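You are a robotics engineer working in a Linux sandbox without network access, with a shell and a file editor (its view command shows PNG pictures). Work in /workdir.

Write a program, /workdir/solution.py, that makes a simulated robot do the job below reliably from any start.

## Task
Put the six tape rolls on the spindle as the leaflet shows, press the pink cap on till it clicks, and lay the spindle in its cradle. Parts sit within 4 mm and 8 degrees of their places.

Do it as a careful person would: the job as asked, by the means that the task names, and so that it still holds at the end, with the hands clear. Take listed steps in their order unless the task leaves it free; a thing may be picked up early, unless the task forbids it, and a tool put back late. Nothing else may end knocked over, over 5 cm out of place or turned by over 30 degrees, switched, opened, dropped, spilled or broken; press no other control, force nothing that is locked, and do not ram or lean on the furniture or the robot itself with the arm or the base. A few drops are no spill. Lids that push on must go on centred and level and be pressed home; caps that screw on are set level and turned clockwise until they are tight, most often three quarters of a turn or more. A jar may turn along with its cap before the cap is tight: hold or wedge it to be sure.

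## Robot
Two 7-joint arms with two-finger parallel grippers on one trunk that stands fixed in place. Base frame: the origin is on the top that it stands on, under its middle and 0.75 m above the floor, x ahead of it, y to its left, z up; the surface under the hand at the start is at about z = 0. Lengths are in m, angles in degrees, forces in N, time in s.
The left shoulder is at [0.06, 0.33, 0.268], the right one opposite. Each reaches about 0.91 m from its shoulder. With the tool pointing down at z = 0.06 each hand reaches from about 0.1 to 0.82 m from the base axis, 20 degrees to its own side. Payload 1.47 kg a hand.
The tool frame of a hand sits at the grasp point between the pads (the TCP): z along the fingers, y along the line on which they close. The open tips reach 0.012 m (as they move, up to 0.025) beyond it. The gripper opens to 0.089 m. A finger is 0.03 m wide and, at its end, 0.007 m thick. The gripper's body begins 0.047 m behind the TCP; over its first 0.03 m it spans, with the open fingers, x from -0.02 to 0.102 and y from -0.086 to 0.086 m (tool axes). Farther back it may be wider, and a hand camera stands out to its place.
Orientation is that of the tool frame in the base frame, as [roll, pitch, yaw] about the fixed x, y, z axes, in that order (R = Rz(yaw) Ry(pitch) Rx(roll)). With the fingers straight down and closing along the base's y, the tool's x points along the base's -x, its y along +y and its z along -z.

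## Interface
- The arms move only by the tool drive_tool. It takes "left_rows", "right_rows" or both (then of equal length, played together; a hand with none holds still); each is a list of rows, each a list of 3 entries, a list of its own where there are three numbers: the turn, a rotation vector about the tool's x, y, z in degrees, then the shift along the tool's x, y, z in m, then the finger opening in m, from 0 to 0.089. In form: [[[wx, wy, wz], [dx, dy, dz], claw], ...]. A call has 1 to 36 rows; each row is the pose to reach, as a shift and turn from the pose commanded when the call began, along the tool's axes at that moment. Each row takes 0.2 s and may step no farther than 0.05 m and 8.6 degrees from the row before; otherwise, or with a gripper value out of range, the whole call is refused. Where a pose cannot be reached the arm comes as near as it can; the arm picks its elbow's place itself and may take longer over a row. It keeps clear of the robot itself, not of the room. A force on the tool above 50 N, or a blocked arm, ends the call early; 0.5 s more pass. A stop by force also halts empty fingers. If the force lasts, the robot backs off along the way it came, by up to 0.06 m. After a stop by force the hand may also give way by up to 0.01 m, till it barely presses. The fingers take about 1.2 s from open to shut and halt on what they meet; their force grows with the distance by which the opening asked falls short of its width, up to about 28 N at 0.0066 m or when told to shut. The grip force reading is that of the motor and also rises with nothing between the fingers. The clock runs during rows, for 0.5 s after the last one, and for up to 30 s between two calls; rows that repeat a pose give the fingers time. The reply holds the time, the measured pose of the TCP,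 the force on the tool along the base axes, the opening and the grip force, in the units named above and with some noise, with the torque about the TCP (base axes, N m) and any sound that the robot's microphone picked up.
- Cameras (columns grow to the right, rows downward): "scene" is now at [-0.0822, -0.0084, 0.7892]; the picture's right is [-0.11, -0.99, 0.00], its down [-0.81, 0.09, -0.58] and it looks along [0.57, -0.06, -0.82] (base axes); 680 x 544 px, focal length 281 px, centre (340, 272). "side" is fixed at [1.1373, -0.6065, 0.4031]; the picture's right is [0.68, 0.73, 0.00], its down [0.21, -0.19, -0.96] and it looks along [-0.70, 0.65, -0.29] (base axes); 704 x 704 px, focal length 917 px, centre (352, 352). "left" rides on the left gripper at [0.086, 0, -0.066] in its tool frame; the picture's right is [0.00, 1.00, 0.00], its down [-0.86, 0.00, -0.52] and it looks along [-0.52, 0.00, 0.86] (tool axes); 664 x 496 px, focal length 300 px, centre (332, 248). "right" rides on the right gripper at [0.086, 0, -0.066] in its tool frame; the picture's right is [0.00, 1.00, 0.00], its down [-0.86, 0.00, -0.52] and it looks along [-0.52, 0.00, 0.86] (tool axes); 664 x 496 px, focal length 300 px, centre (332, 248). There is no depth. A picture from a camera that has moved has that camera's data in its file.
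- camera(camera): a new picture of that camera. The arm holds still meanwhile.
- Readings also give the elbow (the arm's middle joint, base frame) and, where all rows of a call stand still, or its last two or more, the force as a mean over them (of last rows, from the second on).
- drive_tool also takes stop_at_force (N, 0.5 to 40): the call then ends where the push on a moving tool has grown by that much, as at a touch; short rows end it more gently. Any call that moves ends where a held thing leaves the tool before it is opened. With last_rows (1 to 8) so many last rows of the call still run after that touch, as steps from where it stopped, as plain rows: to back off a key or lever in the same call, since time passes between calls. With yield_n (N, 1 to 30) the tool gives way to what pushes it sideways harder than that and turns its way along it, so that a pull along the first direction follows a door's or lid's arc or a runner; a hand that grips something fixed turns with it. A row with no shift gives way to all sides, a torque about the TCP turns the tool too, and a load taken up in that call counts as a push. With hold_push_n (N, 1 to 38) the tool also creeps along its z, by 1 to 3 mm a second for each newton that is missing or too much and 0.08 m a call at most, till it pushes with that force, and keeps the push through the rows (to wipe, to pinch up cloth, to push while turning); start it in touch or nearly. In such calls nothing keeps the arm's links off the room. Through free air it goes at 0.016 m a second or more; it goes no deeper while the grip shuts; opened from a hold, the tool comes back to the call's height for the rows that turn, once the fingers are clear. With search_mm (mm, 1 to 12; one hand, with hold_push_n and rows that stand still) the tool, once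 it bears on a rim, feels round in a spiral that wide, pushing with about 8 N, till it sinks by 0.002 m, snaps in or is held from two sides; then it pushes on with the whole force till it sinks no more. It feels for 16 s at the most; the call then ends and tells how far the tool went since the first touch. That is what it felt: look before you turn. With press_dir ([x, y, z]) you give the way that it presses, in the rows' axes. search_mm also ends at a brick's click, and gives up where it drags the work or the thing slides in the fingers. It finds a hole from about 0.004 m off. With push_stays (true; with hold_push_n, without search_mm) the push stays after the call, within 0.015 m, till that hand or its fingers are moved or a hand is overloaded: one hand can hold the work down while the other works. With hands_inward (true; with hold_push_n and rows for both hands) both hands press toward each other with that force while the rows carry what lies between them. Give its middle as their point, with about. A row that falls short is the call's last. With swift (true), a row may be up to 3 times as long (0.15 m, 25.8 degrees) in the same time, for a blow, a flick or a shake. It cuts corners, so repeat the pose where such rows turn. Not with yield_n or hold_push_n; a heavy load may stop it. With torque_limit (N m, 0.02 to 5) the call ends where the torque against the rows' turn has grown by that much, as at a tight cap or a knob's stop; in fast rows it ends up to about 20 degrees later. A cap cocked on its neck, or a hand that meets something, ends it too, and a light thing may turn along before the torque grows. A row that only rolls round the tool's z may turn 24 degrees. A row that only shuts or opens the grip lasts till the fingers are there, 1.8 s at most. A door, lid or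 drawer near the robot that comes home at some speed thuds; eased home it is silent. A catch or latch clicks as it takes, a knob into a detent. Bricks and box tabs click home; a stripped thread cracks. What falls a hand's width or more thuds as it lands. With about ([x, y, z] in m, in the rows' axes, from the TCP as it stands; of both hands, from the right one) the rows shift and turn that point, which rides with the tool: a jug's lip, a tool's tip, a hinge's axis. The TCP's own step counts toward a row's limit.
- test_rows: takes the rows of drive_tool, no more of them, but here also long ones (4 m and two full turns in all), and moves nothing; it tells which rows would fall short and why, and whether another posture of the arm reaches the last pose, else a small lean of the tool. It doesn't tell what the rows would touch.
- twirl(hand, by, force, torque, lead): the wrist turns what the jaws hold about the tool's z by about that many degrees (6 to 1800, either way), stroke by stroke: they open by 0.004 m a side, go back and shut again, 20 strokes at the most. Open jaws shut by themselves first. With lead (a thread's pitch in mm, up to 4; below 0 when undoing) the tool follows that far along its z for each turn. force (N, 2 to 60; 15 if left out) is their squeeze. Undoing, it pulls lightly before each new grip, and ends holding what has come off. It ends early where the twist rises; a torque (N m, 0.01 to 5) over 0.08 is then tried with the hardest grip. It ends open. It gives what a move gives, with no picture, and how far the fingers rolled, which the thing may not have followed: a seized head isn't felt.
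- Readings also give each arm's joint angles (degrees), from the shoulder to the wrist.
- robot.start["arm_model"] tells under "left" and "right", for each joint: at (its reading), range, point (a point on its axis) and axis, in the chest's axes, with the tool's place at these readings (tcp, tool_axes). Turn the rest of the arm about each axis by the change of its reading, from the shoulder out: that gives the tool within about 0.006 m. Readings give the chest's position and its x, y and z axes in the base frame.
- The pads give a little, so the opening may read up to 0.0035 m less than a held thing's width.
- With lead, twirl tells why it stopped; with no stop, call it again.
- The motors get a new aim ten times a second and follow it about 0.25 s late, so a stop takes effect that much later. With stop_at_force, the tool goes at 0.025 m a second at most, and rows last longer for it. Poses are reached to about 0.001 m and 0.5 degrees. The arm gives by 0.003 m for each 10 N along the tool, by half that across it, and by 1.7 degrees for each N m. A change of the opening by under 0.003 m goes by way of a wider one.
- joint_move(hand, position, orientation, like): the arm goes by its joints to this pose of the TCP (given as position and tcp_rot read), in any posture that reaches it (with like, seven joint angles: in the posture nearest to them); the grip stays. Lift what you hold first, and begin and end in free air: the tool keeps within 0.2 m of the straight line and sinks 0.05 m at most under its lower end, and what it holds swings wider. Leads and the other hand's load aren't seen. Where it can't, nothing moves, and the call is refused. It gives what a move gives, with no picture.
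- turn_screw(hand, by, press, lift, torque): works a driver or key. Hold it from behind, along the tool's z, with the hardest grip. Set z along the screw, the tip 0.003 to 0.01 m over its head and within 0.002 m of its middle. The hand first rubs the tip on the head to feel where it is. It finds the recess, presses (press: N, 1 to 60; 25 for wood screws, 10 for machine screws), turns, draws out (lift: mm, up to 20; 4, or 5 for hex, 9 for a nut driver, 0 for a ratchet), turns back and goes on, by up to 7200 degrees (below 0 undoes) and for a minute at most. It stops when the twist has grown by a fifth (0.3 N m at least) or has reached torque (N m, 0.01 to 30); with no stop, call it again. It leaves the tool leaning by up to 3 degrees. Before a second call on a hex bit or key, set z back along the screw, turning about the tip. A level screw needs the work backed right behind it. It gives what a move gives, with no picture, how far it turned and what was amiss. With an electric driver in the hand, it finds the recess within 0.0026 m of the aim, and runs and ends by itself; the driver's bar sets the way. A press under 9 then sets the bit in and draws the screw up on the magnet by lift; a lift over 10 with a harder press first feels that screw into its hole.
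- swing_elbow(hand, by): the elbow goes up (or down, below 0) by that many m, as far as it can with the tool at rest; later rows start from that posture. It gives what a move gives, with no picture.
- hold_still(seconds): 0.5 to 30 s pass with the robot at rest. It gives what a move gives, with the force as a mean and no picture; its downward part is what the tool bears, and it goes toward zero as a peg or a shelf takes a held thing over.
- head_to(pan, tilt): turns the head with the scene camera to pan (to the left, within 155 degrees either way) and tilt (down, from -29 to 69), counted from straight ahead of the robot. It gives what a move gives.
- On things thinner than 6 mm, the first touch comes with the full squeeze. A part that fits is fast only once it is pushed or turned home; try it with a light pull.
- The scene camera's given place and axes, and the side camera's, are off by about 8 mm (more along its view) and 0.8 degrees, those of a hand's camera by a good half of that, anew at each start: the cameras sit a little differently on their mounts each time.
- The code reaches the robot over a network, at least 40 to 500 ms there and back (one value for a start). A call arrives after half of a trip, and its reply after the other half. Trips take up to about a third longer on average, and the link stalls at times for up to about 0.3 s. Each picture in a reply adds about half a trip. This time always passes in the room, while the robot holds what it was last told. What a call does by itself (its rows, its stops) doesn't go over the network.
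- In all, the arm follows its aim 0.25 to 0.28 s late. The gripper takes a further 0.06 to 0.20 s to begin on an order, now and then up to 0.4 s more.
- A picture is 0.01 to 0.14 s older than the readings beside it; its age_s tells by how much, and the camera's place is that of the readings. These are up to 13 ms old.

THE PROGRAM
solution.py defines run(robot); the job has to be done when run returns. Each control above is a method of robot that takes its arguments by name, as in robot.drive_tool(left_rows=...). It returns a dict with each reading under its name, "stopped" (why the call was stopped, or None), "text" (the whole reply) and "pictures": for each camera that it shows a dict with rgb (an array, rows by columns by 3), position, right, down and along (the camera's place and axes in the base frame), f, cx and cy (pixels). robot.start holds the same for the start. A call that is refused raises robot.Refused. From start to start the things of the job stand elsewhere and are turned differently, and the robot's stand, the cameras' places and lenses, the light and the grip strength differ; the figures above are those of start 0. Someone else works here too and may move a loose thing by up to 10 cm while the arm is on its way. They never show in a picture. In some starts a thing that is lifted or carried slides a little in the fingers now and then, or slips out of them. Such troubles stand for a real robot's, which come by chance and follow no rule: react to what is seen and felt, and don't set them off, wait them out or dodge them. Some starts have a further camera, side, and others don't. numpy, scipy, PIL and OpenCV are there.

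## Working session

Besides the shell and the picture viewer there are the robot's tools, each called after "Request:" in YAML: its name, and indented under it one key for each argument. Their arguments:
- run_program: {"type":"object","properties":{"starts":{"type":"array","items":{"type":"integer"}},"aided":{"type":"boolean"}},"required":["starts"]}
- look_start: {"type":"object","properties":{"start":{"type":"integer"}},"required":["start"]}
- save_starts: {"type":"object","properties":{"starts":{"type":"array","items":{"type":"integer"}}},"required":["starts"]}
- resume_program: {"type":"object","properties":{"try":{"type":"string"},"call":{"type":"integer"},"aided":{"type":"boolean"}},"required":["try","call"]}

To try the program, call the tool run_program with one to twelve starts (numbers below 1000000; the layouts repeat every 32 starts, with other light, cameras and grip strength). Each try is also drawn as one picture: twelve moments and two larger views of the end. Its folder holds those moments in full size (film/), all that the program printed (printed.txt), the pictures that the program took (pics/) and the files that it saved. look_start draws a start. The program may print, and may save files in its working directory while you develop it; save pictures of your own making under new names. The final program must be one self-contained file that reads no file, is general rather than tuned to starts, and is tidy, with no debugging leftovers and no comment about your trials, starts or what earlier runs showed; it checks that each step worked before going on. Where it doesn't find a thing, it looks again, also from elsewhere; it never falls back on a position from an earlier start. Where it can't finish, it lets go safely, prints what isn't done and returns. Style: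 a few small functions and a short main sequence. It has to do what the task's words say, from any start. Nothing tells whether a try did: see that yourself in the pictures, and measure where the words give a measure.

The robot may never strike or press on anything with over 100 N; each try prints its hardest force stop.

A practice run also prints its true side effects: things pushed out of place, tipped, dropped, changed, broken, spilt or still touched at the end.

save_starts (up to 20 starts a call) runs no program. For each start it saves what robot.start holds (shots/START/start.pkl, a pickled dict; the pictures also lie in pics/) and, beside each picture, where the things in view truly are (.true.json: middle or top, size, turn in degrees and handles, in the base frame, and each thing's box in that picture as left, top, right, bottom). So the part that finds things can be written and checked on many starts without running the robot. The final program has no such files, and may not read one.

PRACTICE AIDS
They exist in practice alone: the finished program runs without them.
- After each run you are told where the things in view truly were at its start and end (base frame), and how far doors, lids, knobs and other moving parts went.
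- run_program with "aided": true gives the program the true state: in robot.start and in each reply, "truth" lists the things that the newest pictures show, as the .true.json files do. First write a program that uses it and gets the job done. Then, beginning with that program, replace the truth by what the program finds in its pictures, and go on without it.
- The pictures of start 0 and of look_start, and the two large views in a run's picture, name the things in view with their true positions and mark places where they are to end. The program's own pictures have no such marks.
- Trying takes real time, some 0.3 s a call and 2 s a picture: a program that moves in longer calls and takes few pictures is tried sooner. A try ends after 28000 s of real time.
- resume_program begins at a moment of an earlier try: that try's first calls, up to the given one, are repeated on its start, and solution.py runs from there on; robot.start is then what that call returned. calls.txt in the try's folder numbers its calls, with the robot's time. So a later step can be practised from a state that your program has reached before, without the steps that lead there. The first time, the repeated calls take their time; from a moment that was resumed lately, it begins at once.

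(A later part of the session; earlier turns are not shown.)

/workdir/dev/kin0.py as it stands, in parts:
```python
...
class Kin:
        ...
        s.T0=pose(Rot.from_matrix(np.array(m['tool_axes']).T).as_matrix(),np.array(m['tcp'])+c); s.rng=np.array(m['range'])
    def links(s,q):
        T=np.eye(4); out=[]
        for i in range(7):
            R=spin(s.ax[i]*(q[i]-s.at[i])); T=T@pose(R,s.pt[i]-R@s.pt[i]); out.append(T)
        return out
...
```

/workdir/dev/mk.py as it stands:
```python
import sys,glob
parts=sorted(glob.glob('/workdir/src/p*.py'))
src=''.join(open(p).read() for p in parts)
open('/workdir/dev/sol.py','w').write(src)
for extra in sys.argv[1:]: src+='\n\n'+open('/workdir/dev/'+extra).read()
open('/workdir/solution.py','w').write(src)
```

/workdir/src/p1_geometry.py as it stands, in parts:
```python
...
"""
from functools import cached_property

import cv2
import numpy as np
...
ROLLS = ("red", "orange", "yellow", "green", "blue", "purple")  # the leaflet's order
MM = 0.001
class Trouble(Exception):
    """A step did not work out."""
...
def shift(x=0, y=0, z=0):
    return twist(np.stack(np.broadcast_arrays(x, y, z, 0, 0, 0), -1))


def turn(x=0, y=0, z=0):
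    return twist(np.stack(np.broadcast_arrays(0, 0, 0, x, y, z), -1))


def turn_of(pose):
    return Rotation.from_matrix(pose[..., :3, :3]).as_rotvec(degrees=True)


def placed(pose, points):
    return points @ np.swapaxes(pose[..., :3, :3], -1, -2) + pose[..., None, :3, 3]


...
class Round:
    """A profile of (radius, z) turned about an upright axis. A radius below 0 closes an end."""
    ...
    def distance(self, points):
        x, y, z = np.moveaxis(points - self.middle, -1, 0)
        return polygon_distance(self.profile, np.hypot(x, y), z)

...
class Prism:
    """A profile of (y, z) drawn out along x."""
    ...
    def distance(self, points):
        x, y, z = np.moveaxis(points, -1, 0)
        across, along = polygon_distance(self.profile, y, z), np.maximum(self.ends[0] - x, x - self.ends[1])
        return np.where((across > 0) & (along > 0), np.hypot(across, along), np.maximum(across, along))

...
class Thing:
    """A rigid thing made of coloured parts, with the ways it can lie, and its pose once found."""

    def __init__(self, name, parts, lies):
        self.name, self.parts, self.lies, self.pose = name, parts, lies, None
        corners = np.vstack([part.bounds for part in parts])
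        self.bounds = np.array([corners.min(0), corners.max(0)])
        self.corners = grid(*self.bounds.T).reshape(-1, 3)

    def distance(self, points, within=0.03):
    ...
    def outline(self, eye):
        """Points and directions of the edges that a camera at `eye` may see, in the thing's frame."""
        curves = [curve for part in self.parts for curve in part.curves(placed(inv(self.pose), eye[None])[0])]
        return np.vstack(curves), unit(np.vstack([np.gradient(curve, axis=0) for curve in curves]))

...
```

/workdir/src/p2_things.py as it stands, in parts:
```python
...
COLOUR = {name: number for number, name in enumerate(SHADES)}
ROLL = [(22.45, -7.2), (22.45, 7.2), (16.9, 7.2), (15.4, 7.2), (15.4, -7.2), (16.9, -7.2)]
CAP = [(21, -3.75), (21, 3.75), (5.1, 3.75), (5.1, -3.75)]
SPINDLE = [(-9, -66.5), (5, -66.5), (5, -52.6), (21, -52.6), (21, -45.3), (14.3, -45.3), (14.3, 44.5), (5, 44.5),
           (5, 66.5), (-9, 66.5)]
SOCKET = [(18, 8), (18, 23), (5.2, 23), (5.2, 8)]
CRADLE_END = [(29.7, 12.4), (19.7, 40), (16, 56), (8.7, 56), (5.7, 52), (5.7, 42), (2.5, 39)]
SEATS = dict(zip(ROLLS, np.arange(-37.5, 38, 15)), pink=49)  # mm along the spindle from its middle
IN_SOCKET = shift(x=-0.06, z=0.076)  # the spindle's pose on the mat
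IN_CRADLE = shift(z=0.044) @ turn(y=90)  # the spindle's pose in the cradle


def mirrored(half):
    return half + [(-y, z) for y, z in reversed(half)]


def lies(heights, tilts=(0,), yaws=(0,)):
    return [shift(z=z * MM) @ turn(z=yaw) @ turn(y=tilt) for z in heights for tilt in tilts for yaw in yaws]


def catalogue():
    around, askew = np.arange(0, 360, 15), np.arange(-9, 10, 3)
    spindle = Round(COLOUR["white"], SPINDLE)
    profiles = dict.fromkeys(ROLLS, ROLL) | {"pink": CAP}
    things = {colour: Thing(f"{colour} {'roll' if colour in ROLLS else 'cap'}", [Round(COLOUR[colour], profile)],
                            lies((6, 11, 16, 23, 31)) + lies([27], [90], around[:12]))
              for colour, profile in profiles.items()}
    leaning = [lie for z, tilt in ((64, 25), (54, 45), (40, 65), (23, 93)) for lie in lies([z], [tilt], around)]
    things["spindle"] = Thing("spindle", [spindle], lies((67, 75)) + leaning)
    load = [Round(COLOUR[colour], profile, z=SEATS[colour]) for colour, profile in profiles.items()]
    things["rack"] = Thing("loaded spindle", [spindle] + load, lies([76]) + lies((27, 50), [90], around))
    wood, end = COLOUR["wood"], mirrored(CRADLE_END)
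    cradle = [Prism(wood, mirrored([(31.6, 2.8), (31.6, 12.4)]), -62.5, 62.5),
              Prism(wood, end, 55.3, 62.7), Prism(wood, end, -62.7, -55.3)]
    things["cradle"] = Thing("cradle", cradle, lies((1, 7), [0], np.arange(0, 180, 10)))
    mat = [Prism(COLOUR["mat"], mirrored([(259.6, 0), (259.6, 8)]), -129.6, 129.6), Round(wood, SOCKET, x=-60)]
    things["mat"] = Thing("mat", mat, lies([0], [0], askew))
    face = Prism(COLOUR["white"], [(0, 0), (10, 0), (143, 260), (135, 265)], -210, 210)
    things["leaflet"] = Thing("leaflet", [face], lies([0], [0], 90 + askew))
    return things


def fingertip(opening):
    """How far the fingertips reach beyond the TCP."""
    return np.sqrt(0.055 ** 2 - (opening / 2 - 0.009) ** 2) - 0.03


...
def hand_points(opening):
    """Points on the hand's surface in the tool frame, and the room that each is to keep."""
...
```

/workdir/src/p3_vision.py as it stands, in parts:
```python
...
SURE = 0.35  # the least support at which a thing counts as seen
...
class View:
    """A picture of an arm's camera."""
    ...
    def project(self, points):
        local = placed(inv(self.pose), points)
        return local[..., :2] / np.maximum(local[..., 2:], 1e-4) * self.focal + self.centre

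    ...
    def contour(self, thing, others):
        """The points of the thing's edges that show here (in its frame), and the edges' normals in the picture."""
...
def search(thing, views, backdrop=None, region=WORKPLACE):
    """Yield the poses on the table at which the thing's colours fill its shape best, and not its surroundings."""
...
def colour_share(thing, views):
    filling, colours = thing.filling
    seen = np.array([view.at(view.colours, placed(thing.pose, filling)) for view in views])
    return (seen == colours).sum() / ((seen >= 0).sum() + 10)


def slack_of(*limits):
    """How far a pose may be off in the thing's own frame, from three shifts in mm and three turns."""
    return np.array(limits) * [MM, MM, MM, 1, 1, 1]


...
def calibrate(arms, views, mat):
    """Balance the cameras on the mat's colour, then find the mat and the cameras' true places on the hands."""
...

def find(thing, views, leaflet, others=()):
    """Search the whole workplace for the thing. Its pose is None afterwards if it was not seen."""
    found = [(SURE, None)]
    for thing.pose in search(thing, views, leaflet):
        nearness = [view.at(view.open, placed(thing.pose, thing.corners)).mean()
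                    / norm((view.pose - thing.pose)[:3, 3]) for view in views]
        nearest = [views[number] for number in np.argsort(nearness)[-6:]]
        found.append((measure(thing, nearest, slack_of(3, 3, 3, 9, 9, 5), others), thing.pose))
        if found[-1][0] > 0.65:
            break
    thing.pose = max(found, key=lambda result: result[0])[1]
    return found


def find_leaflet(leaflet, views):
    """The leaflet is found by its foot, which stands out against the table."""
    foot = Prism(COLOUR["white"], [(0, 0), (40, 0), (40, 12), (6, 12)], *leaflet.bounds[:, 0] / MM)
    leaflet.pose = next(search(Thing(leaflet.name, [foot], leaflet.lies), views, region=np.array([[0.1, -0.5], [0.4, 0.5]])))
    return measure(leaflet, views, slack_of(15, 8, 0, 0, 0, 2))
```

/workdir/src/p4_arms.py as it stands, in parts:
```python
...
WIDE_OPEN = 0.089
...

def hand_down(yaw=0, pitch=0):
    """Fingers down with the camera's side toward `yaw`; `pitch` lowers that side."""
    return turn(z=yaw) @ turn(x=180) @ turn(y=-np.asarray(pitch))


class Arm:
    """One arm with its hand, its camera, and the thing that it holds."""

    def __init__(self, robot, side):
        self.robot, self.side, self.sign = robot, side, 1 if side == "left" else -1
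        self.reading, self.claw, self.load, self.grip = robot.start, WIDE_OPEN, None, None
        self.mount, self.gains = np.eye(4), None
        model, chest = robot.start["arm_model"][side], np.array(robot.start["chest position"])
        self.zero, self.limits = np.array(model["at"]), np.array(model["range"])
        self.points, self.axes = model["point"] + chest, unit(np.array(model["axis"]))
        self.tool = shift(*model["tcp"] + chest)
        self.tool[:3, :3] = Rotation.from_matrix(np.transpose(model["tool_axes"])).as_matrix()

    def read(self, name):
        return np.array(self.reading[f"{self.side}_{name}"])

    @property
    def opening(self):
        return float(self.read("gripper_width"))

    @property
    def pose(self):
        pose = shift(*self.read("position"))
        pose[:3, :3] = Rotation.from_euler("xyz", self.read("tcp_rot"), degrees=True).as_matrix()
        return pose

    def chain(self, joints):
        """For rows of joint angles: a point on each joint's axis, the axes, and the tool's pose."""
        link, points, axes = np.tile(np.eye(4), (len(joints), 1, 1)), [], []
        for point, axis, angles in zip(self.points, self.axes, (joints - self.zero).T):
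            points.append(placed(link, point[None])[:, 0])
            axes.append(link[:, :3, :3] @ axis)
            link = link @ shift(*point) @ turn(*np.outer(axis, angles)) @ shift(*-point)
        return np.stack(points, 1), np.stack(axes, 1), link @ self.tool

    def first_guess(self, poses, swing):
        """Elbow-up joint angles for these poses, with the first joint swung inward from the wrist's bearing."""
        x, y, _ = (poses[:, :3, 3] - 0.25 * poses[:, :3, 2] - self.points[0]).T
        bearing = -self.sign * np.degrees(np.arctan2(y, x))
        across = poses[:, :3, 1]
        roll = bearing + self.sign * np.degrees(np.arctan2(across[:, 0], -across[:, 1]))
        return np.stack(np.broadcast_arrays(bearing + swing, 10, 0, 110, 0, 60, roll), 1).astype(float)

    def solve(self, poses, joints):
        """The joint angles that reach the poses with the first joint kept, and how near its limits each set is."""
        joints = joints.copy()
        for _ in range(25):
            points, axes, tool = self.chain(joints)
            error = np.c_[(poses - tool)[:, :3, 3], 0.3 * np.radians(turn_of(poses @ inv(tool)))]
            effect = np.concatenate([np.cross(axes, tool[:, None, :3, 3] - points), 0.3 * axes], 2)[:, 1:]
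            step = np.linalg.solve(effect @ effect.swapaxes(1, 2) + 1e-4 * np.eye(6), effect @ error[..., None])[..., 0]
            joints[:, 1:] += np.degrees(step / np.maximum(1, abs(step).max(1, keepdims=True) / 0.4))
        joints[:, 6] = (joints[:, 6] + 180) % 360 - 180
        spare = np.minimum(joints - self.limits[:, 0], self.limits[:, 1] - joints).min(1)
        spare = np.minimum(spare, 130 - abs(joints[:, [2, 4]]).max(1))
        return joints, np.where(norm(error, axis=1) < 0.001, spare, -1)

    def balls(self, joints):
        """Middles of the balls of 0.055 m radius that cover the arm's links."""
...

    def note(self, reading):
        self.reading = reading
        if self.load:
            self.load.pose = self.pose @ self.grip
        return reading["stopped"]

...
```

```bash
cd /workdir && python3 - <<'EOF'
s=open('src/p1_geometry.py').read()
s=s.replace('''    def __init__(self, name, parts, lies):
        self.name, self.parts, self.lies, self.pose = name, parts, lies, None
''','''    def __init__(self, name, parts, lies=(), width=None, grasps=()):
        self.name, self.parts, self.lies, self.width, self.grasps = name, parts, lies, width, grasps
        self.pose = None
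''').replace("with the ways it can lie, and its pose once found","with the ways it can lie and be held, and its pose once found")
s=s.replace('''def placed(''','''def levelled(pose, direction=(0, 0, 1)):
    """The pose turned about its own z till its y is square to this direction."""
    x, y, _ = direction @ pose[:3, :3]
    return pose @ turn(z=np.degrees(np.arctan2(y, x)))


def placed(''')
open('src/p1_geometry.py','w').write(s)

s=open('src/p2_things.py').read()
i=s.index('def catalogue('); j=s.index('def fingertip(')
s=s[:i]+'''def hand_down(yaw=0, pitch=0):
    """Fingers down with the camera's side toward `yaw`; `pitch` lowers that side."""
    return turn(z=yaw) @ turn(x=180) @ turn(y=-np.asarray(pitch))


def ring(colour, profile, name):
    """A roll or the cap. It is held across its rim, with the pads' lowest corner just above its underside."""
    radius, bottom = np.array(profile[0]) * MM
    grasps = []
    for pitch in (0, 12, -12, 25, -25, 40, -40, 55, -55):
        sideways = np.clip(0.6 * pitch, -9, 9) * MM
        height = bottom + 1.6 * MM + (15 * MM - abs(sideways)) * np.sin(np.radians(abs(pitch)))
        grasp = shift(z=height) @ hand_down(0, pitch) @ shift(-sideways, 0, -fingertip(2 * radius))
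        grasps.append((abs(pitch) / 25, grasp))
    ways = lies((6, 11, 16, 23, 31)) + lies([27], [90], AROUND[:12])
    return Thing(name, [Round(COLOUR[colour], profile)], ways, 2 * radius, grasps)


def rod(name, parts, ways, width, holds):
    """The spindle, bare or loaded. A hold is its cost, pitch, height, and how far the tips pass the axis."""
    grasps = [(cost, shift(z=height * MM) @ hand_down(0, pitch) @ shift(z=beyond * MM - fingertip(width)))
              for cost, pitch, height, beyond in holds]
    return Thing(name, parts, ways, width, grasps)


def catalogue():
    things = {colour: ring(colour, ROLL, f"{colour} roll") for colour in ROLLS}
    things["pink"] = ring("pink", CAP, "pink cap")
    bare = [Round(COLOUR["white"], SPINDLE)]
    ways = lies((67, 75)) + [lie for z, tilt in ((64, 25), (54, 45), (40, 65), (23, 93)) for lie in lies([z], [tilt], AROUND)]
    holds = [(abs(pitch) / 60 + (beyond < 12) / 3, pitch, 21, beyond)
             for pitch in (0, 20, -20, 45, -45, 60, -60, 75, -75) for beyond in (12, 6)]
    things["spindle"] = rod("spindle", bare, ways, 0.0286, holds)
    load = [Round(COLOUR[colour], ROLL if colour in ROLLS else CAP, z=z) for colour, z in SEATS.items()]
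    holds = [(abs(abs(pitch) - 70) / 40, pitch, 0, 12) for pitch in (60, -60, 70, -70, 80, -80, 90, -90)]
    things["rack"] = rod("loaded spindle", bare + load, lies([76]) + lies((27, 50), [90], AROUND), 0.0449, holds)
    wood, end, askew = COLOUR["wood"], mirrored(CRADLE_END), np.arange(-9, 10, 3)
    cradle = [Prism(wood, mirrored([(31.6, 2.8), (31.6, 12.4)]), -62.5, 62.5),
              Prism(wood, end, 55.3, 62.7), Prism(wood, end, -62.7, -55.3)]
    things["cradle"] = Thing("cradle", cradle, lies((1, 7), [0], np.arange(0, 180, 10)))
    slab = Prism(COLOUR["mat"], mirrored([(259.6, 0), (259.6, 8)]), -129.6, 129.6)
    things["mat"] = Thing("mat", [slab, Round(wood, SOCKET, x=SOCKET_X)], lies([0], [0], askew))
    things["socket"] = Thing("socket", [Round(wood, SOCKET)])
    face = Prism(COLOUR["white"], [(0, 0), (10, 0), (143, 260), (135, 265)], -210, 210)
    things["leaflet"] = Thing("leaflet", [face], lies([0], [0], 90 + askew))
    return things


'''+s[j:]
s=s.replace("IN_SOCKET = shift(x=-0.06, z=0.076)  # the spindle's pose on the mat","SOCKET_X = -60  # mm from the mat's middle\nIN_SOCKET = shift(z=0.0757)  # the spindle's pose in the socket")
s=s.replace("def mirrored(","AROUND = np.arange(0, 360, 15)\n\n\ndef mirrored(").replace("in the cradle\n\n\nAROUND","in the cradle\nAROUND")
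open('src/p2_things.py','w').write(s)

s=open('src/p3_vision.py').read()
s=s.replace('''def find(thing, views, leaflet, others=()):
    """Search the whole workplace for the thing. Its pose is None afterwards if it was not seen."""
    found = [(SURE, None)]
    for thing.pose in search(thing, views, leaflet):''','''def find(thing, views, leaflet, others=(), hints=()):
    """Look for the thing at the hinted poses, then all over the workplace. Its pose is None if it was not seen."""
    found = [(SURE, None)]
    for thing.pose in chain(hints, search(thing, views, leaflet)):''')
open('src/p3_vision.py','w').write(s)
s=open('src/p1_geometry.py').read()
s=s.replace("from functools import cached_property\n","from functools import cached_property\nfrom itertools import chain\n")
open('src/p1_geometry.py','w').write(s)

s=open('src/p4_arms.py').read()
i=s.index('SPAN = '); j=s.index('class Arm')
s=s[:i]+'\n\n'+s[j:]
s=s.replace("def chain(","def links(").replace("self.chain(","self.links(")
i=s.index('    def note(')
s=s[:i]+'''    def outfit(self):
        """Points on the hand and on what it holds in the tool frame, and the room that each is to keep."""
        points, room = hand_points(self.opening)
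        if self.load:
            held = placed(self.grip, self.load.outline(np.zeros(3))[0][::5])
            return np.vstack([points, held]), np.r_[room, np.full(len(held), MM)]
        return points, room

    def note(self, reading):
        """Take in a reply. Returns why the move was stopped, if it was."""
        self.reading = reading
        if self.load and self.opening < self.load.width - 0.008:
            lost, self.load = self.load, None
            lost.pose = None
            raise Trouble(f"the {lost.name} is not in the fingers")
        if self.load:
            self.load.pose = self.pose @ self.grip
        return reading["stopped"]

    def play(self, steps, **options):
        rows = [[step[3:], step[:3], self.claw] for step in np.asarray(steps, float).tolist()]
        return self.note(self.robot.drive_tool(**{f"{self.side}_rows": rows}, **options))

    def way_to(self, pose):
        way = inv(self.pose) @ pose
        return np.r_[way[:3, 3], turn_of(way)]

    def drive(self, pose):
        """Go straight to a pose through free air, easing in and out."""
        way = self.way_to(pose)
        count = min(int(1.6 * max(norm(way[:3]) / 0.025, norm(way[3:]) / 6)) + 2, 35)
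        shares = (1 - np.cos(np.linspace(0, np.pi, count + 1)[1:])) / 2
        if stop := self.play(np.outer(np.r_[shares, 1], way)):
            raise Trouble(f"the {self.side} arm was stopped: {stop}")

    def creep(self, pose, force, stride=0.004):
        """Go slowly to a pose, or till the tool meets this force. Returns whether it met it."""
        way = self.way_to(pose)
        count = min(int(max(norm(way[:3]) / stride, norm(way[3:]) / 3)) + 1, 35)
        return bool(self.play(np.outer(np.r_[1:count + 1, count] / count, way), stop_at_force=force))

    def push(self, direction, force, rows=10, **options):
        """Push along a direction of the base frame with this force."""
        self.play(np.zeros((rows, 6)), hold_push_n=force, press_dir=(direction @ self.pose[:3, :3]).tolist(), **options)

    def set_fingers(self, opening):
        self.claw = opening
        self.play(np.zeros((2, 6)))

    def swing_to(self, joints):
        pose = self.links(joints[None])[2][0]
        angles = Rotation.from_matrix(pose[:3, :3]).as_euler("xyz", degrees=True)
        if stop := self.note(self.robot.joint_move(hand=self.side, position=pose[:3, 3].tolist(),
                                                   orientation=angles.tolist(), like=joints.tolist())):
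            raise Trouble(f"the {self.side} arm was stopped: {stop}")

    def look(self):
        self.note(self.robot.hold_still(seconds=0.5))
        return View(self, self.robot.camera(camera=self.side)["pictures"][self.side])

    def holding(self, pose):
        """The tool's pose that puts the load at this pose."""
        return pose @ inv(self.grip)
'''
open('src/p4_arms.py','w').write(s)
EOF
cat > src/p5_bench.py <<'EOF'


# ---------------------------------------------------------------- moving among the things

LANE = (-0.27, 0.55)  # each arm keeps between these distances to its own side of the trunk
PARK = (0.44, 0.37, 0.3, 0, 0)  # x, y to the arm's side, z, yaw to the arm's side, pitch
LOOKOUTS = [(0.42, 0.18, 0.3, -170, 0), (0.46, 0.06, 0.26, -90, 0), (0.55, 0.14, 0.26, 0, 0),
            (0.43, 0.02, 0.22, 30, 25), (0.44, 0.28, 0.28, 90, 0), PARK]
FINGER_GAP = 0.016  # how much wider than a thing the fingers open
STANDOFF = shift(z=-0.06)  # from where the hand goes straight in to a grasp


class Bench:
    """Both arms and all the things, as last seen."""

    def __init__(self, robot):
        self.arms, self.things = [Arm(robot, "left"), Arm(robot, "right")], catalogue()
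        self.mounted = []  # the colours that are on the spindle

    def __getitem__(self, key):
        if self.things[key].pose is None:
            raise Trouble(f"the {self.things[key].name} was not found")
        return self.things[key]

    def standing(self, *ignored):
        """The things whose places are known, but for those in a hand and the ignored."""
        ignored = [*ignored, *(arm.load for arm in self.arms)]
        return [thing for thing in self.things.values() if thing.pose is not None and thing not in ignored]

    def near(self, thing):
        return [other for other in self.standing(thing, self.things["mat"], self.things["leaflet"])
                if norm((other.pose - thing.pose)[:3, 3]) < 0.15]

    def crowding(self, points, margin, wanted, ignored=None, arm=None):
        """A cost for each set of points: 0 with the wanted room beyond the margin, endless without the margin."""
        low, high = points.reshape(-1, 3).min(0) - 0.1, points.reshape(-1, 3).max(0) + 0.1
        rooms = [points[..., 2]]
        if arm:
            rooms += [arm.sign * points[..., 1] - LANE[0], LANE[1] - arm.sign * points[..., 1]]
        for thing in self.standing(ignored):
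            corners = placed(thing.pose, thing.corners)
            if (corners.max(0) > low).all() and (corners.min(0) < high).all():
                rooms.append(thing.distance(points, np.max(margin) + wanted))
        rooms = np.array([(room - margin).reshape(len(points), -1).min(1) for room in rooms])
        return np.where(rooms.min(0) > 0, 2 * (np.clip(1 - rooms / wanted, 0, 1) ** 2).sum(0), np.inf)

    def above(self, arm, poses, extra=0):
        """The poses, raised till the hand and its load pass over everything but the leaflet."""
        tops = [placed(thing.pose, thing.corners)[:, 2].max() for thing in self.standing(self.things["leaflet"])]
        lowest = placed(poses, arm.outfit()[0])[..., 2].min(-1)
        return shift(z=np.maximum(max(tops, default=0.15) + 0.03 + extra - lowest, 0)) @ poses

    def hand_cost(self, poses, thing):
        """How tight it is for the hand to come to these grasps of a thing, from above or from its standoff."""
        (wide, room), shut = hand_points(thing.width + FINGER_GAP), hand_points(thing.width)
        cost = np.where(poses[:, 2, 2] < -0.1, 0, np.inf)
        way = [poses, poses @ shift(z=-0.03), poses @ STANDOFF, shift(z=0.05) @ poses, shift(z=0.05) @ poses @ STANDOFF,
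               shift(z=0.1) @ poses]
        for stops, points, room in ((poses[:, None], *shut), (np.stack(way, 1), wide, room)):
            free = np.isfinite(cost)
            if free.any():
                cost[free] = np.maximum(cost[free], self.crowding(placed(stops[free], points), room, 0.015, thing))
        return cost

    def postures(self, arm, poses, entries, cost=0):
        """For each pose, a cost and the best joint angles above its entry, from which it is reached straight."""
        cost, joints = cost + np.zeros(len(poses)), np.zeros((len(poses), 7))
        free = np.flatnonzero(np.isfinite(cost))
        if len(free):
            swings = np.repeat([0, 20, 40, -20], len(free))
            low, high = (np.tile(each, (4, 1, 1)) for each in (poses[free], self.above(arm, entries[free])))
            upper, upper_spare = arm.solve(high, arm.first_guess(high, swings))
            lower, lower_spare = arm.solve(low, upper)
            spare = np.minimum(upper_spare, lower_spare)
            strain = np.where(spare > 6, np.clip(1 - spare / 35, 0, 1) ** 2 * 2, np.inf)
            strain += abs(swings) / 100 + np.clip(25 - upper[:, 0], 0, None) / 30 + abs(lower[:, 1]) / 100
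            strain += self.crowding(np.stack([arm.balls(upper), arm.balls(lower)], 1), 0.055, 0.04, arm=arm)
            strain += abs(upper - arm.read("joint angles")).max(1) / 600
            best = strain.reshape(4, -1).argmin(0) * len(free) + np.arange(len(free))
            cost[free], joints[free] = cost[free] + strain[best], upper[best]
        return cost, joints

    def travel(self, arm, joints):
        """Rise, then swing to these joint angles' pose, at a height at which the whole way is free."""
        goal, (points, room) = arm.links(joints[None])[2], arm.outfit()
        for extra in (0, 0.04, 0.1, 0.16):
            ends = self.above(arm, np.array([arm.pose, goal[0]]), extra)
            first, last = arm.solve(ends, np.array([arm.read("joint angles"), joints]))[0]
            way = np.linspace(first, last, 16)
            if np.isfinite(self.crowding(placed(arm.links(way)[2], points)[None], room + 0.012, 0.01)):
                if ends[0, 2, 3] > arm.pose[2, 3] + 0.003:
                    arm.drive(ends[0])
                return arm.swing_to(last)
        raise Trouble(f"the {arm.side} arm has no free way")

    def station(self, arm, x, y, z, yaw, pitch):
        pose = (shift(x, arm.sign * y, z) @ hand_down(arm.sign * yaw, pitch))[None]
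        cost, joints = self.postures(arm, pose, pose)
        if np.isfinite(cost[0]) and norm(arm.way_to(pose[0])[:3]) > 0.005:
            self.travel(arm, joints[0])

    def take(self, thing, goals):
        """Pick a thing up in such a way that it can be put at one of these poses. Returns the arm."""
        for arm in self.arms:
            if arm.load is thing:
                return arm
        thing.pose = levelled(thing.pose if thing.pose[2, 2] > 0 or len(thing.grasps) != 9 else thing.pose @ turn(x=180))
        likings, grasps = (np.array(column) for column in zip(*thing.grasps))
        grasps = turn(z=AROUND) @ grasps[:, None]
        picks, puts = (thing.pose @ grasps).reshape(-1, 4, 4), (goals @ grasps[:, :, None]).reshape(-1, 4, 4)
        pick_room, put_room, plans = self.hand_cost(picks, thing), self.hand_cost(puts, thing), []
        for arm in self.arms:
            put_cost = self.postures(arm, puts, puts, put_room)[0].reshape(len(grasps), -1).min(1)
            cost, joints = self.postures(arm, picks, picks @ STANDOFF, pick_room + np.repeat(likings + put_cost, len(AROUND)))
            plans.append((cost.min(), arm, grasps.reshape(-1, 4, 4)[cost.argmin()], joints[cost.argmin()]))
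        cost, arm, grasp, joints = min(plans, key=lambda plan: plan[0])
        if not np.isfinite(cost):
            raise Trouble(f"no hand can get at the {thing.name}")
        self.station(self.arms[arm is self.arms[0]], *PARK)
        self.travel(arm, joints)
        arm.claw = thing.width + FINGER_GAP
        for standoff in (STANDOFF, shift(z=-0.03)):
            self.check(thing, arm.look(), slack_of(2, 2, 1, 3, 3, 0))
            arm.drive(thing.pose @ grasp @ standoff)
        self.check(thing, arm.look(), slack_of(1.5, 1.5, 0.7, 2, 2, 0))
        if arm.creep(thing.pose @ grasp, 5):
            arm.drive(arm.pose @ STANDOFF)
            raise Trouble(f"the fingers met something at the {thing.name}")
        arm.set_fingers(0)
        arm.load, arm.grip, arm.origin = thing, levelled(inv(arm.pose) @ thing.pose, (0, 1, 0)) @ turn(z=90), thing.pose
        arm.creep(shift(z=0.02) @ arm.pose, 15)
        return arm

    def check(self, thing, view, slack, others=None):
        """Measure a thing anew in a close picture."""
        if measure(thing, [view], slack, self.near(thing) if others is None else others) < SURE:
            raise Trouble(f"the {thing.name} is not where it was")

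    def check_load(self, arm, view):
        """Measure how the load sits in the fingers, in which it may have slid."""
        self.check(arm.load, view, slack_of(4, 0.5, 4, 1, 6, 0), ())
        arm.grip = inv(arm.pose) @ arm.load.pose

    def bring(self, arm, base, goals, slack):
        """Carry the load to above one of these poses on the base thing and look at both. Returns that pose."""
        goals = (goals[:, None] @ turn(z=AROUND)).reshape(-1, 4, 4)
        goals = goals @ inv(levelled(inv(arm.grip), (0, 1, 0))) @ inv(arm.grip) if False else goals
        puts = arm.holding(base.pose @ goals)
        cost, joints = self.postures(arm, puts, puts, self.hand_cost(puts, arm.load))
        if not np.isfinite(cost.min()):
            raise Trouble(f"the {arm.load.name} cannot be brought to the {base.name} as it is held")
        self.travel(arm, joints[cost.argmin()])
        self.sight(arm, base, slack)
        return goals[cost.argmin()]

    def sight(self, arm, base, slack):
        view = arm.look()
        self.check_load(arm, view)
        self.check(base, view, slack, [arm.load, *self.near(base)])

    def release(self, arm):
        """Open the fingers and draw back from the load."""
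        opening, arm.load = arm.load.width + FINGER_GAP, None
        arm.set_fingers(opening)
        arm.drive(arm.pose @ STANDOFF)

    def survey(self, attempt=0):
        """Look over the table with each free hand, from other places at each attempt, and find all things."""
        views, offset = [], np.array([0.015, 0.03, -0.01, 20, 5]) * (0, 1, -1)[attempt % 3]
        for arm in self.arms:
            self.station(arm, *PARK)
        for arm in (arm for arm in self.arms if not arm.load):
            arm.set_fingers(WIDE_OPEN)
            for lookout in LOOKOUTS:
                self.station(arm, *(lookout if lookout is PARK else lookout + offset))
                views.append(arm.look())
        things = self.things
        if things["socket"].pose is None:
            calibrate(self.arms, views, things["mat"])
            things["socket"].pose = things["mat"].pose @ shift(x=SOCKET_X * MM)
        find_leaflet(things["leaflet"], views)
        for key in ["cradle", "rack"] if "pink" in self.mounted else ["cradle", "spindle", *SEATS]:
            thing = things[key]
            if key not in self.mounted and thing not in (arm.load for arm in self.arms):
                hints = [] if thing.pose is None else [thing.pose]
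                find(thing, views, things["leaflet"], [things[colour] for colour in self.mounted if colour != "pink"], hints)
EOF
cat > src/p6_job.py <<'EOF'


# ---------------------------------------------------------------- the job

DOWN = np.array([0, 0, -1.0])
STAYS = slack_of(1, 1, 0.3, 0, 0, 0)  # how far off a thing may be that stands in a known place
SWAYS = slack_of(1.5, 1.5, 0.3, 1, 1, 0)  # and the spindle in its socket


def height_on(base, thing):
    return (inv(base.pose) @ thing.pose)[2, 3]


def slide_on(bench, arm, base, goal, entry, slack):
    """Lower the load to its goal on the base thing; `entry` is how high above the goal the two first meet."""
    arm.drive(arm.holding(base.pose @ shift(z=entry + 0.008) @ goal))
    bench.sight(arm, base, slack)
    arm.drive(arm.holding(base.pose @ shift(z=entry + 0.003) @ goal))
    if arm.creep(arm.holding(base.pose @ shift(z=entry - 0.005) @ goal), 4, 0.0015):
        arm.push(DOWN, 8, search_mm=4)
    if height_on(base, arm.load) > goal[2, 3] + entry - 0.003:
        raise Trouble(f"the {arm.load.name} does not go in")
    arm.creep(arm.holding(base.pose @ goal), 5, 0.003)


def stand_spindle(bench):
    spindle, socket = bench["spindle"], bench["socket"]
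    arm = bench.take(spindle, (socket.pose @ IN_SOCKET)[None])
    goal = bench.bring(arm, socket, IN_SOCKET[None], STAYS)
    slide_on(bench, arm, socket, goal, 0.014, STAYS)
    bench.release(arm)
    spindle.pose = socket.pose @ IN_SOCKET
    bench.check(spindle, arm.look(), SWAYS)


def thread(bench, colour):
    roll, spindle, seat = bench[colour], bench["spindle"], SEATS[colour] * MM
    goal = shift(z=max(seat + MM, 0.011))
    arm = bench.take(roll, (spindle.pose @ goal)[None])
    goal = bench.bring(arm, spindle, goal[None], SWAYS)
    slide_on(bench, arm, spindle, goal, 0.0525 - goal[2, 3], SWAYS)
    bench.release(arm)
    roll.pose = spindle.pose @ shift(z=seat)
    bench.check(roll, arm.look(), slack_of(1, 1, 1, 1, 1, 0))
    bench.mounted.append(colour)


def press_cap(bench):
    cap, spindle, goal = bench["pink"], bench["spindle"], shift(z=SEATS["pink"] * MM)
    arm = bench.take(cap, (spindle.pose @ goal)[None])
    goal = bench.bring(arm, spindle, goal[None], SWAYS)
    slide_on(bench, arm, spindle, goal, 0.0215, SWAYS)
    arm.push(DOWN, 25, 20)
    bench.release(arm)
    bench.check(cap, arm.look(), slack_of(1, 1, 2, 1, 1, 0))
    bench.mounted.append("pink")
    bench.things["rack"].pose = spindle.pose
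    for key in ("spindle", *SEATS):
        bench.things[key].pose = None


def lay_down(bench):
    rack, cradle, goals = bench["rack"], bench["cradle"], turn(z=[0, 180]) @ IN_CRADLE
    arm = bench.take(rack, cradle.pose @ goals)
    loose = slack_of(2, 2, 0.5, 1, 1, 1.5)
    goal = bench.bring(arm, cradle, goals, loose)
    arm.drive(arm.holding(cradle.pose @ shift(z=0.04) @ goal))
    bench.sight(arm, cradle, loose)
    arm.drive(arm.holding(cradle.pose @ shift(z=0.036) @ goal))
    arm.creep(arm.holding(cradle.pose @ shift(z=-0.002) @ goal), 3, 0.002)
    bench.release(arm)
    view = arm.look()
    bench.check(rack, view, slack_of(2, 2, 2, 2, 2, 0))
    bench.check(cradle, view, loose)


def run(robot):
    bench = Bench(robot)
    bench.survey()
    stand_spindle(bench)
    for colour in ROLLS:
        thread(bench, colour)
    press_cap(bench)
    lay_down(bench)
    for arm in bench.arms:
        bench.station(arm, *PARK)
EOF
sed -i '/if False else goals/d' src/p5_bench.py
cat > dev/hooks.py <<'EOF'
import pickle as _pk, time as _tm, traceback as _tb, os as _os
np.set_printoptions(suppress=True,linewidth=200,precision=1)
_LOG=open('dev.log','w'); _S={'n':0,'truth':{},'t':0,'ims':[],'bench':None,'calls':[]}
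_NM={'spindle':'tape spindle','loaded spindle':'tape spindle','cradle':'wooden cradle','pink cap':'end cap',**{c+' roll':c+' tape roll' for c in ROLLS}}
def _L(*a): print(*a,file=_LOG,flush=True)
class _Robot:
    def __init__(s,r): s._r=r; s.start=r.start; s.Refused=r.Refused
    def __getattr__(s,name):
        def call(**k):
            _S['n']+=1
            try: r=getattr(s._r,name)(**k)
            except s._r.Refused as e: _L('  #%d'%_S['n'],name,'REFUSED',e); _S['calls'].append((name,k,str(e))); raise
            _S['calls'].append((name,k,r))
            if 'truth' in r: _S['truth']={t['name']:t for t in r['truth']}
            if name in('drive_tool','joint_move'):
                h=k.get('hand') or('left' if 'left_rows' in k else 'right'); o={a:b for a,b in k.items() if a in('stop_at_force','hold_push_n','search_mm')}
                q=np.array(r[h+'_joint angles']); b=_S['bench']; arm=b.arms[h=='right']; B=arm.balls(q[None])[0]; lf=b.things['leaflet']
                extra={a:v for a,v in r.items() if not a.startswith(('left_','right_','chest','head')) and a not in('t','text','pictures','truth','stopped')}
                _L('  #%d %.1f'%(_S['n'],r['t']),h[0],name[:5],o or '',np.array(r[h+'_position'])*1e3,'w%.1f'%(r[h+'_gripper_width']*1e3),'F',np.array(r[h+'_ft_force']),'q',q.round().astype(int),
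                   'dq%.0f'%abs(q-k['like']).max() if 'like' in k else '','y%.0f'%(abs(B[:,1]).max()*1e3+55),'' if lf.pose is None else 'L%.0f'%(lf.distance(B,1).min()*1e3-55),r['stopped'] or '',extra or '')
            return r
        return call
def _overlay(th,v,others,label,size=330):
    uv=v.project(placed(th.pose,v.contour(th,others)[0])); c=v.project(placed(th.pose,th.corners)); half=min(330,np.ptp(c,axis=0).max()*.6); c=c.mean(0); k=size/2/half
    M=np.array([[k,0,(half-c[0])*k],[0,k,(half-c[1])*k]]); m=cv2.warpAffine(v.image,M,(size,size),flags=cv2.INTER_CUBIC).clip(0,255).astype(np.uint8)
    for p in uv: cv2.circle(m,tuple(np.round(M@[*p,1]).astype(int).tolist()),1,(0,255,0),-1)
    cv2.putText(m,label,(3,14),0,.5,(255,0,0),2); return m
_measure=measure
def measure(thing,views,slack,others=()):
    p0=thing.pose; s=_measure(thing,views,slack,others); t=_S['truth'].get(_NM.get(thing.name)); e=''
    if t:
        c=placed(thing.pose,np.array([[0,0,.028*(thing.name=='cradle')]]))[0]; e=('err',(c-t['centre'])*1e3,'tilt %.1f/%d'%(np.degrees(np.arccos(min(1,thing.pose[2,2]))),t['tilt']))
    d=inv(p0)@thing.pose
    _L('    M%d'%len(views),thing.name,'sup %.2f col %.2f'%(s,colour_share(thing,views)),'moved',d[:3,3]*1e3,turn_of(d),*e)
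    if len(views)==1: _S['ims'].append(_overlay(thing,views[0],others,'#%d %s %.2f'%(_S['n'],thing.name,s)))
    return s
_binit=Bench.__init__
def _init(s,r): _binit(s,r); _S['bench']=s
Bench.__init__=_init
_tinit=Trouble.__init__
def _t(s,*a): _tinit(s,*a); _L('TROUBLE',*a)
Trouble.__init__=_t
def _wrap(name):
    f=globals()[name]
    def g(b,*a): _L('==',name,*a,'cpu %.0f'%_tm.process_time()); return f(b,*a)
    globals()[name]=g
for _n in('stand_spindle','thread','press_cap','lay_down','clear_socket'):
    if _n in globals(): _wrap(_n)
_run=run
def run(robot):
    try: _run(_Robot(robot))
    except Exception: _L(_tb.format_exc()); print('CRASH',_tb.format_exc()[-300:])
    finally:
        _L('END cpu %.0f'%_tm.process_time()); I=_S['ims']
        for j in range(0,len(I),24):
            J=I[j:j+24]; J+=[0*J[0]]*(-len(J)%6); cv2.imwrite('fits%d.png'%(j//24),np.vstack([np.hstack(J[i:i+6]) for i in range(0,len(J),6)])[...,::-1])
        _pk.dump((robot.start,_S['calls']),open('calls.pkl','wb'))
EOF
cd dev && python3 mk.py hooks.py && python3 -c "import sol"
```

```text
(no output)
```

Request:
run_program:
  starts: [20]
  aided: true

```text
start 20: the program ran to its end; ended at 152 s after 76 calls; force stops 0; side effects: none; picture: runs/009_start20/film.png
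truly, at the start (base frame, m): wooden cradle middle [0.516, -0.04, 0.036], turned 90.0 degrees; tape spindle middle [0.468, -0.18, 0.075], turned 17.0 degrees; red tape roll middle [0.353, 0.091, 0.016], turned -164.0 degrees; orange tape roll middle [0.342, -0.118, 0.016], turned 122.0 degrees; yellow tape roll middle [0.594, 0.047, 0.012], turned -90.0 degrees; green tape roll middle [0.611, -0.248, 0.008], turned -2.0 degrees; blue tape roll middle [0.611, -0.09, 0.008], turned -35.0 degrees; purple tape roll middle [0.448, 0.198, 0.016], turned 30.0 degrees; end cap middle [0.581, 0.176, 0.012], turned -66.0 degrees; rack leaflet middle [0.186, -0.035, 0.133], turned 92.0 degrees; tape board middle [0.45, -0.04, 0.012], turned 90.0 degrees
truly, at the end (base frame, m): wooden cradle middle [0.516, -0.04, 0.036], turned 90.0 degrees; tape spindle middle [0.39, -0.04, 0.077], turned 34.0 degrees; red tape roll middle [0.353, 0.091, 0.016], turned -164.0 degrees; orange tape roll middle [0.342, -0.118, 0.016], turned 122.0 degrees; yellow tape roll middle [0.595, 0.047, 0.012], turned -90.0 degrees; green tape roll middle [0.611, -0.248, 0.008], turned -2.0 degrees; blue tape roll middle [0.611, -0.09, 0.008], turned -35.0 degrees; purple tape roll middle [0.448, 0.198, 0.016], turned 30.0 degrees; end cap middle [0.582, 0.176, 0.012], turned -66.0 degrees; tape board middle [0.45, -0.04, 0.012], turned 90.0 degrees; rack leaflet middle [0.186, -0.035, 0.133], turned 92.0 degrees
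CRASH 0, in take
    self.check(thing, arm.look(), slack_of(1.5, 1.5, 0.7, 2, 2, 0))
    ~~~~~~~~~~^^^^^^^^^^^^^^^^^^^^^^^^^^^^^^^^^^^^^^^^^^^^^^^^^^^^^
  File "solution.py", line 752, in check
    raise Trouble(f"the {thing.name} is not where it was")
<run_path>.Trouble: the red roll is not where it was
```

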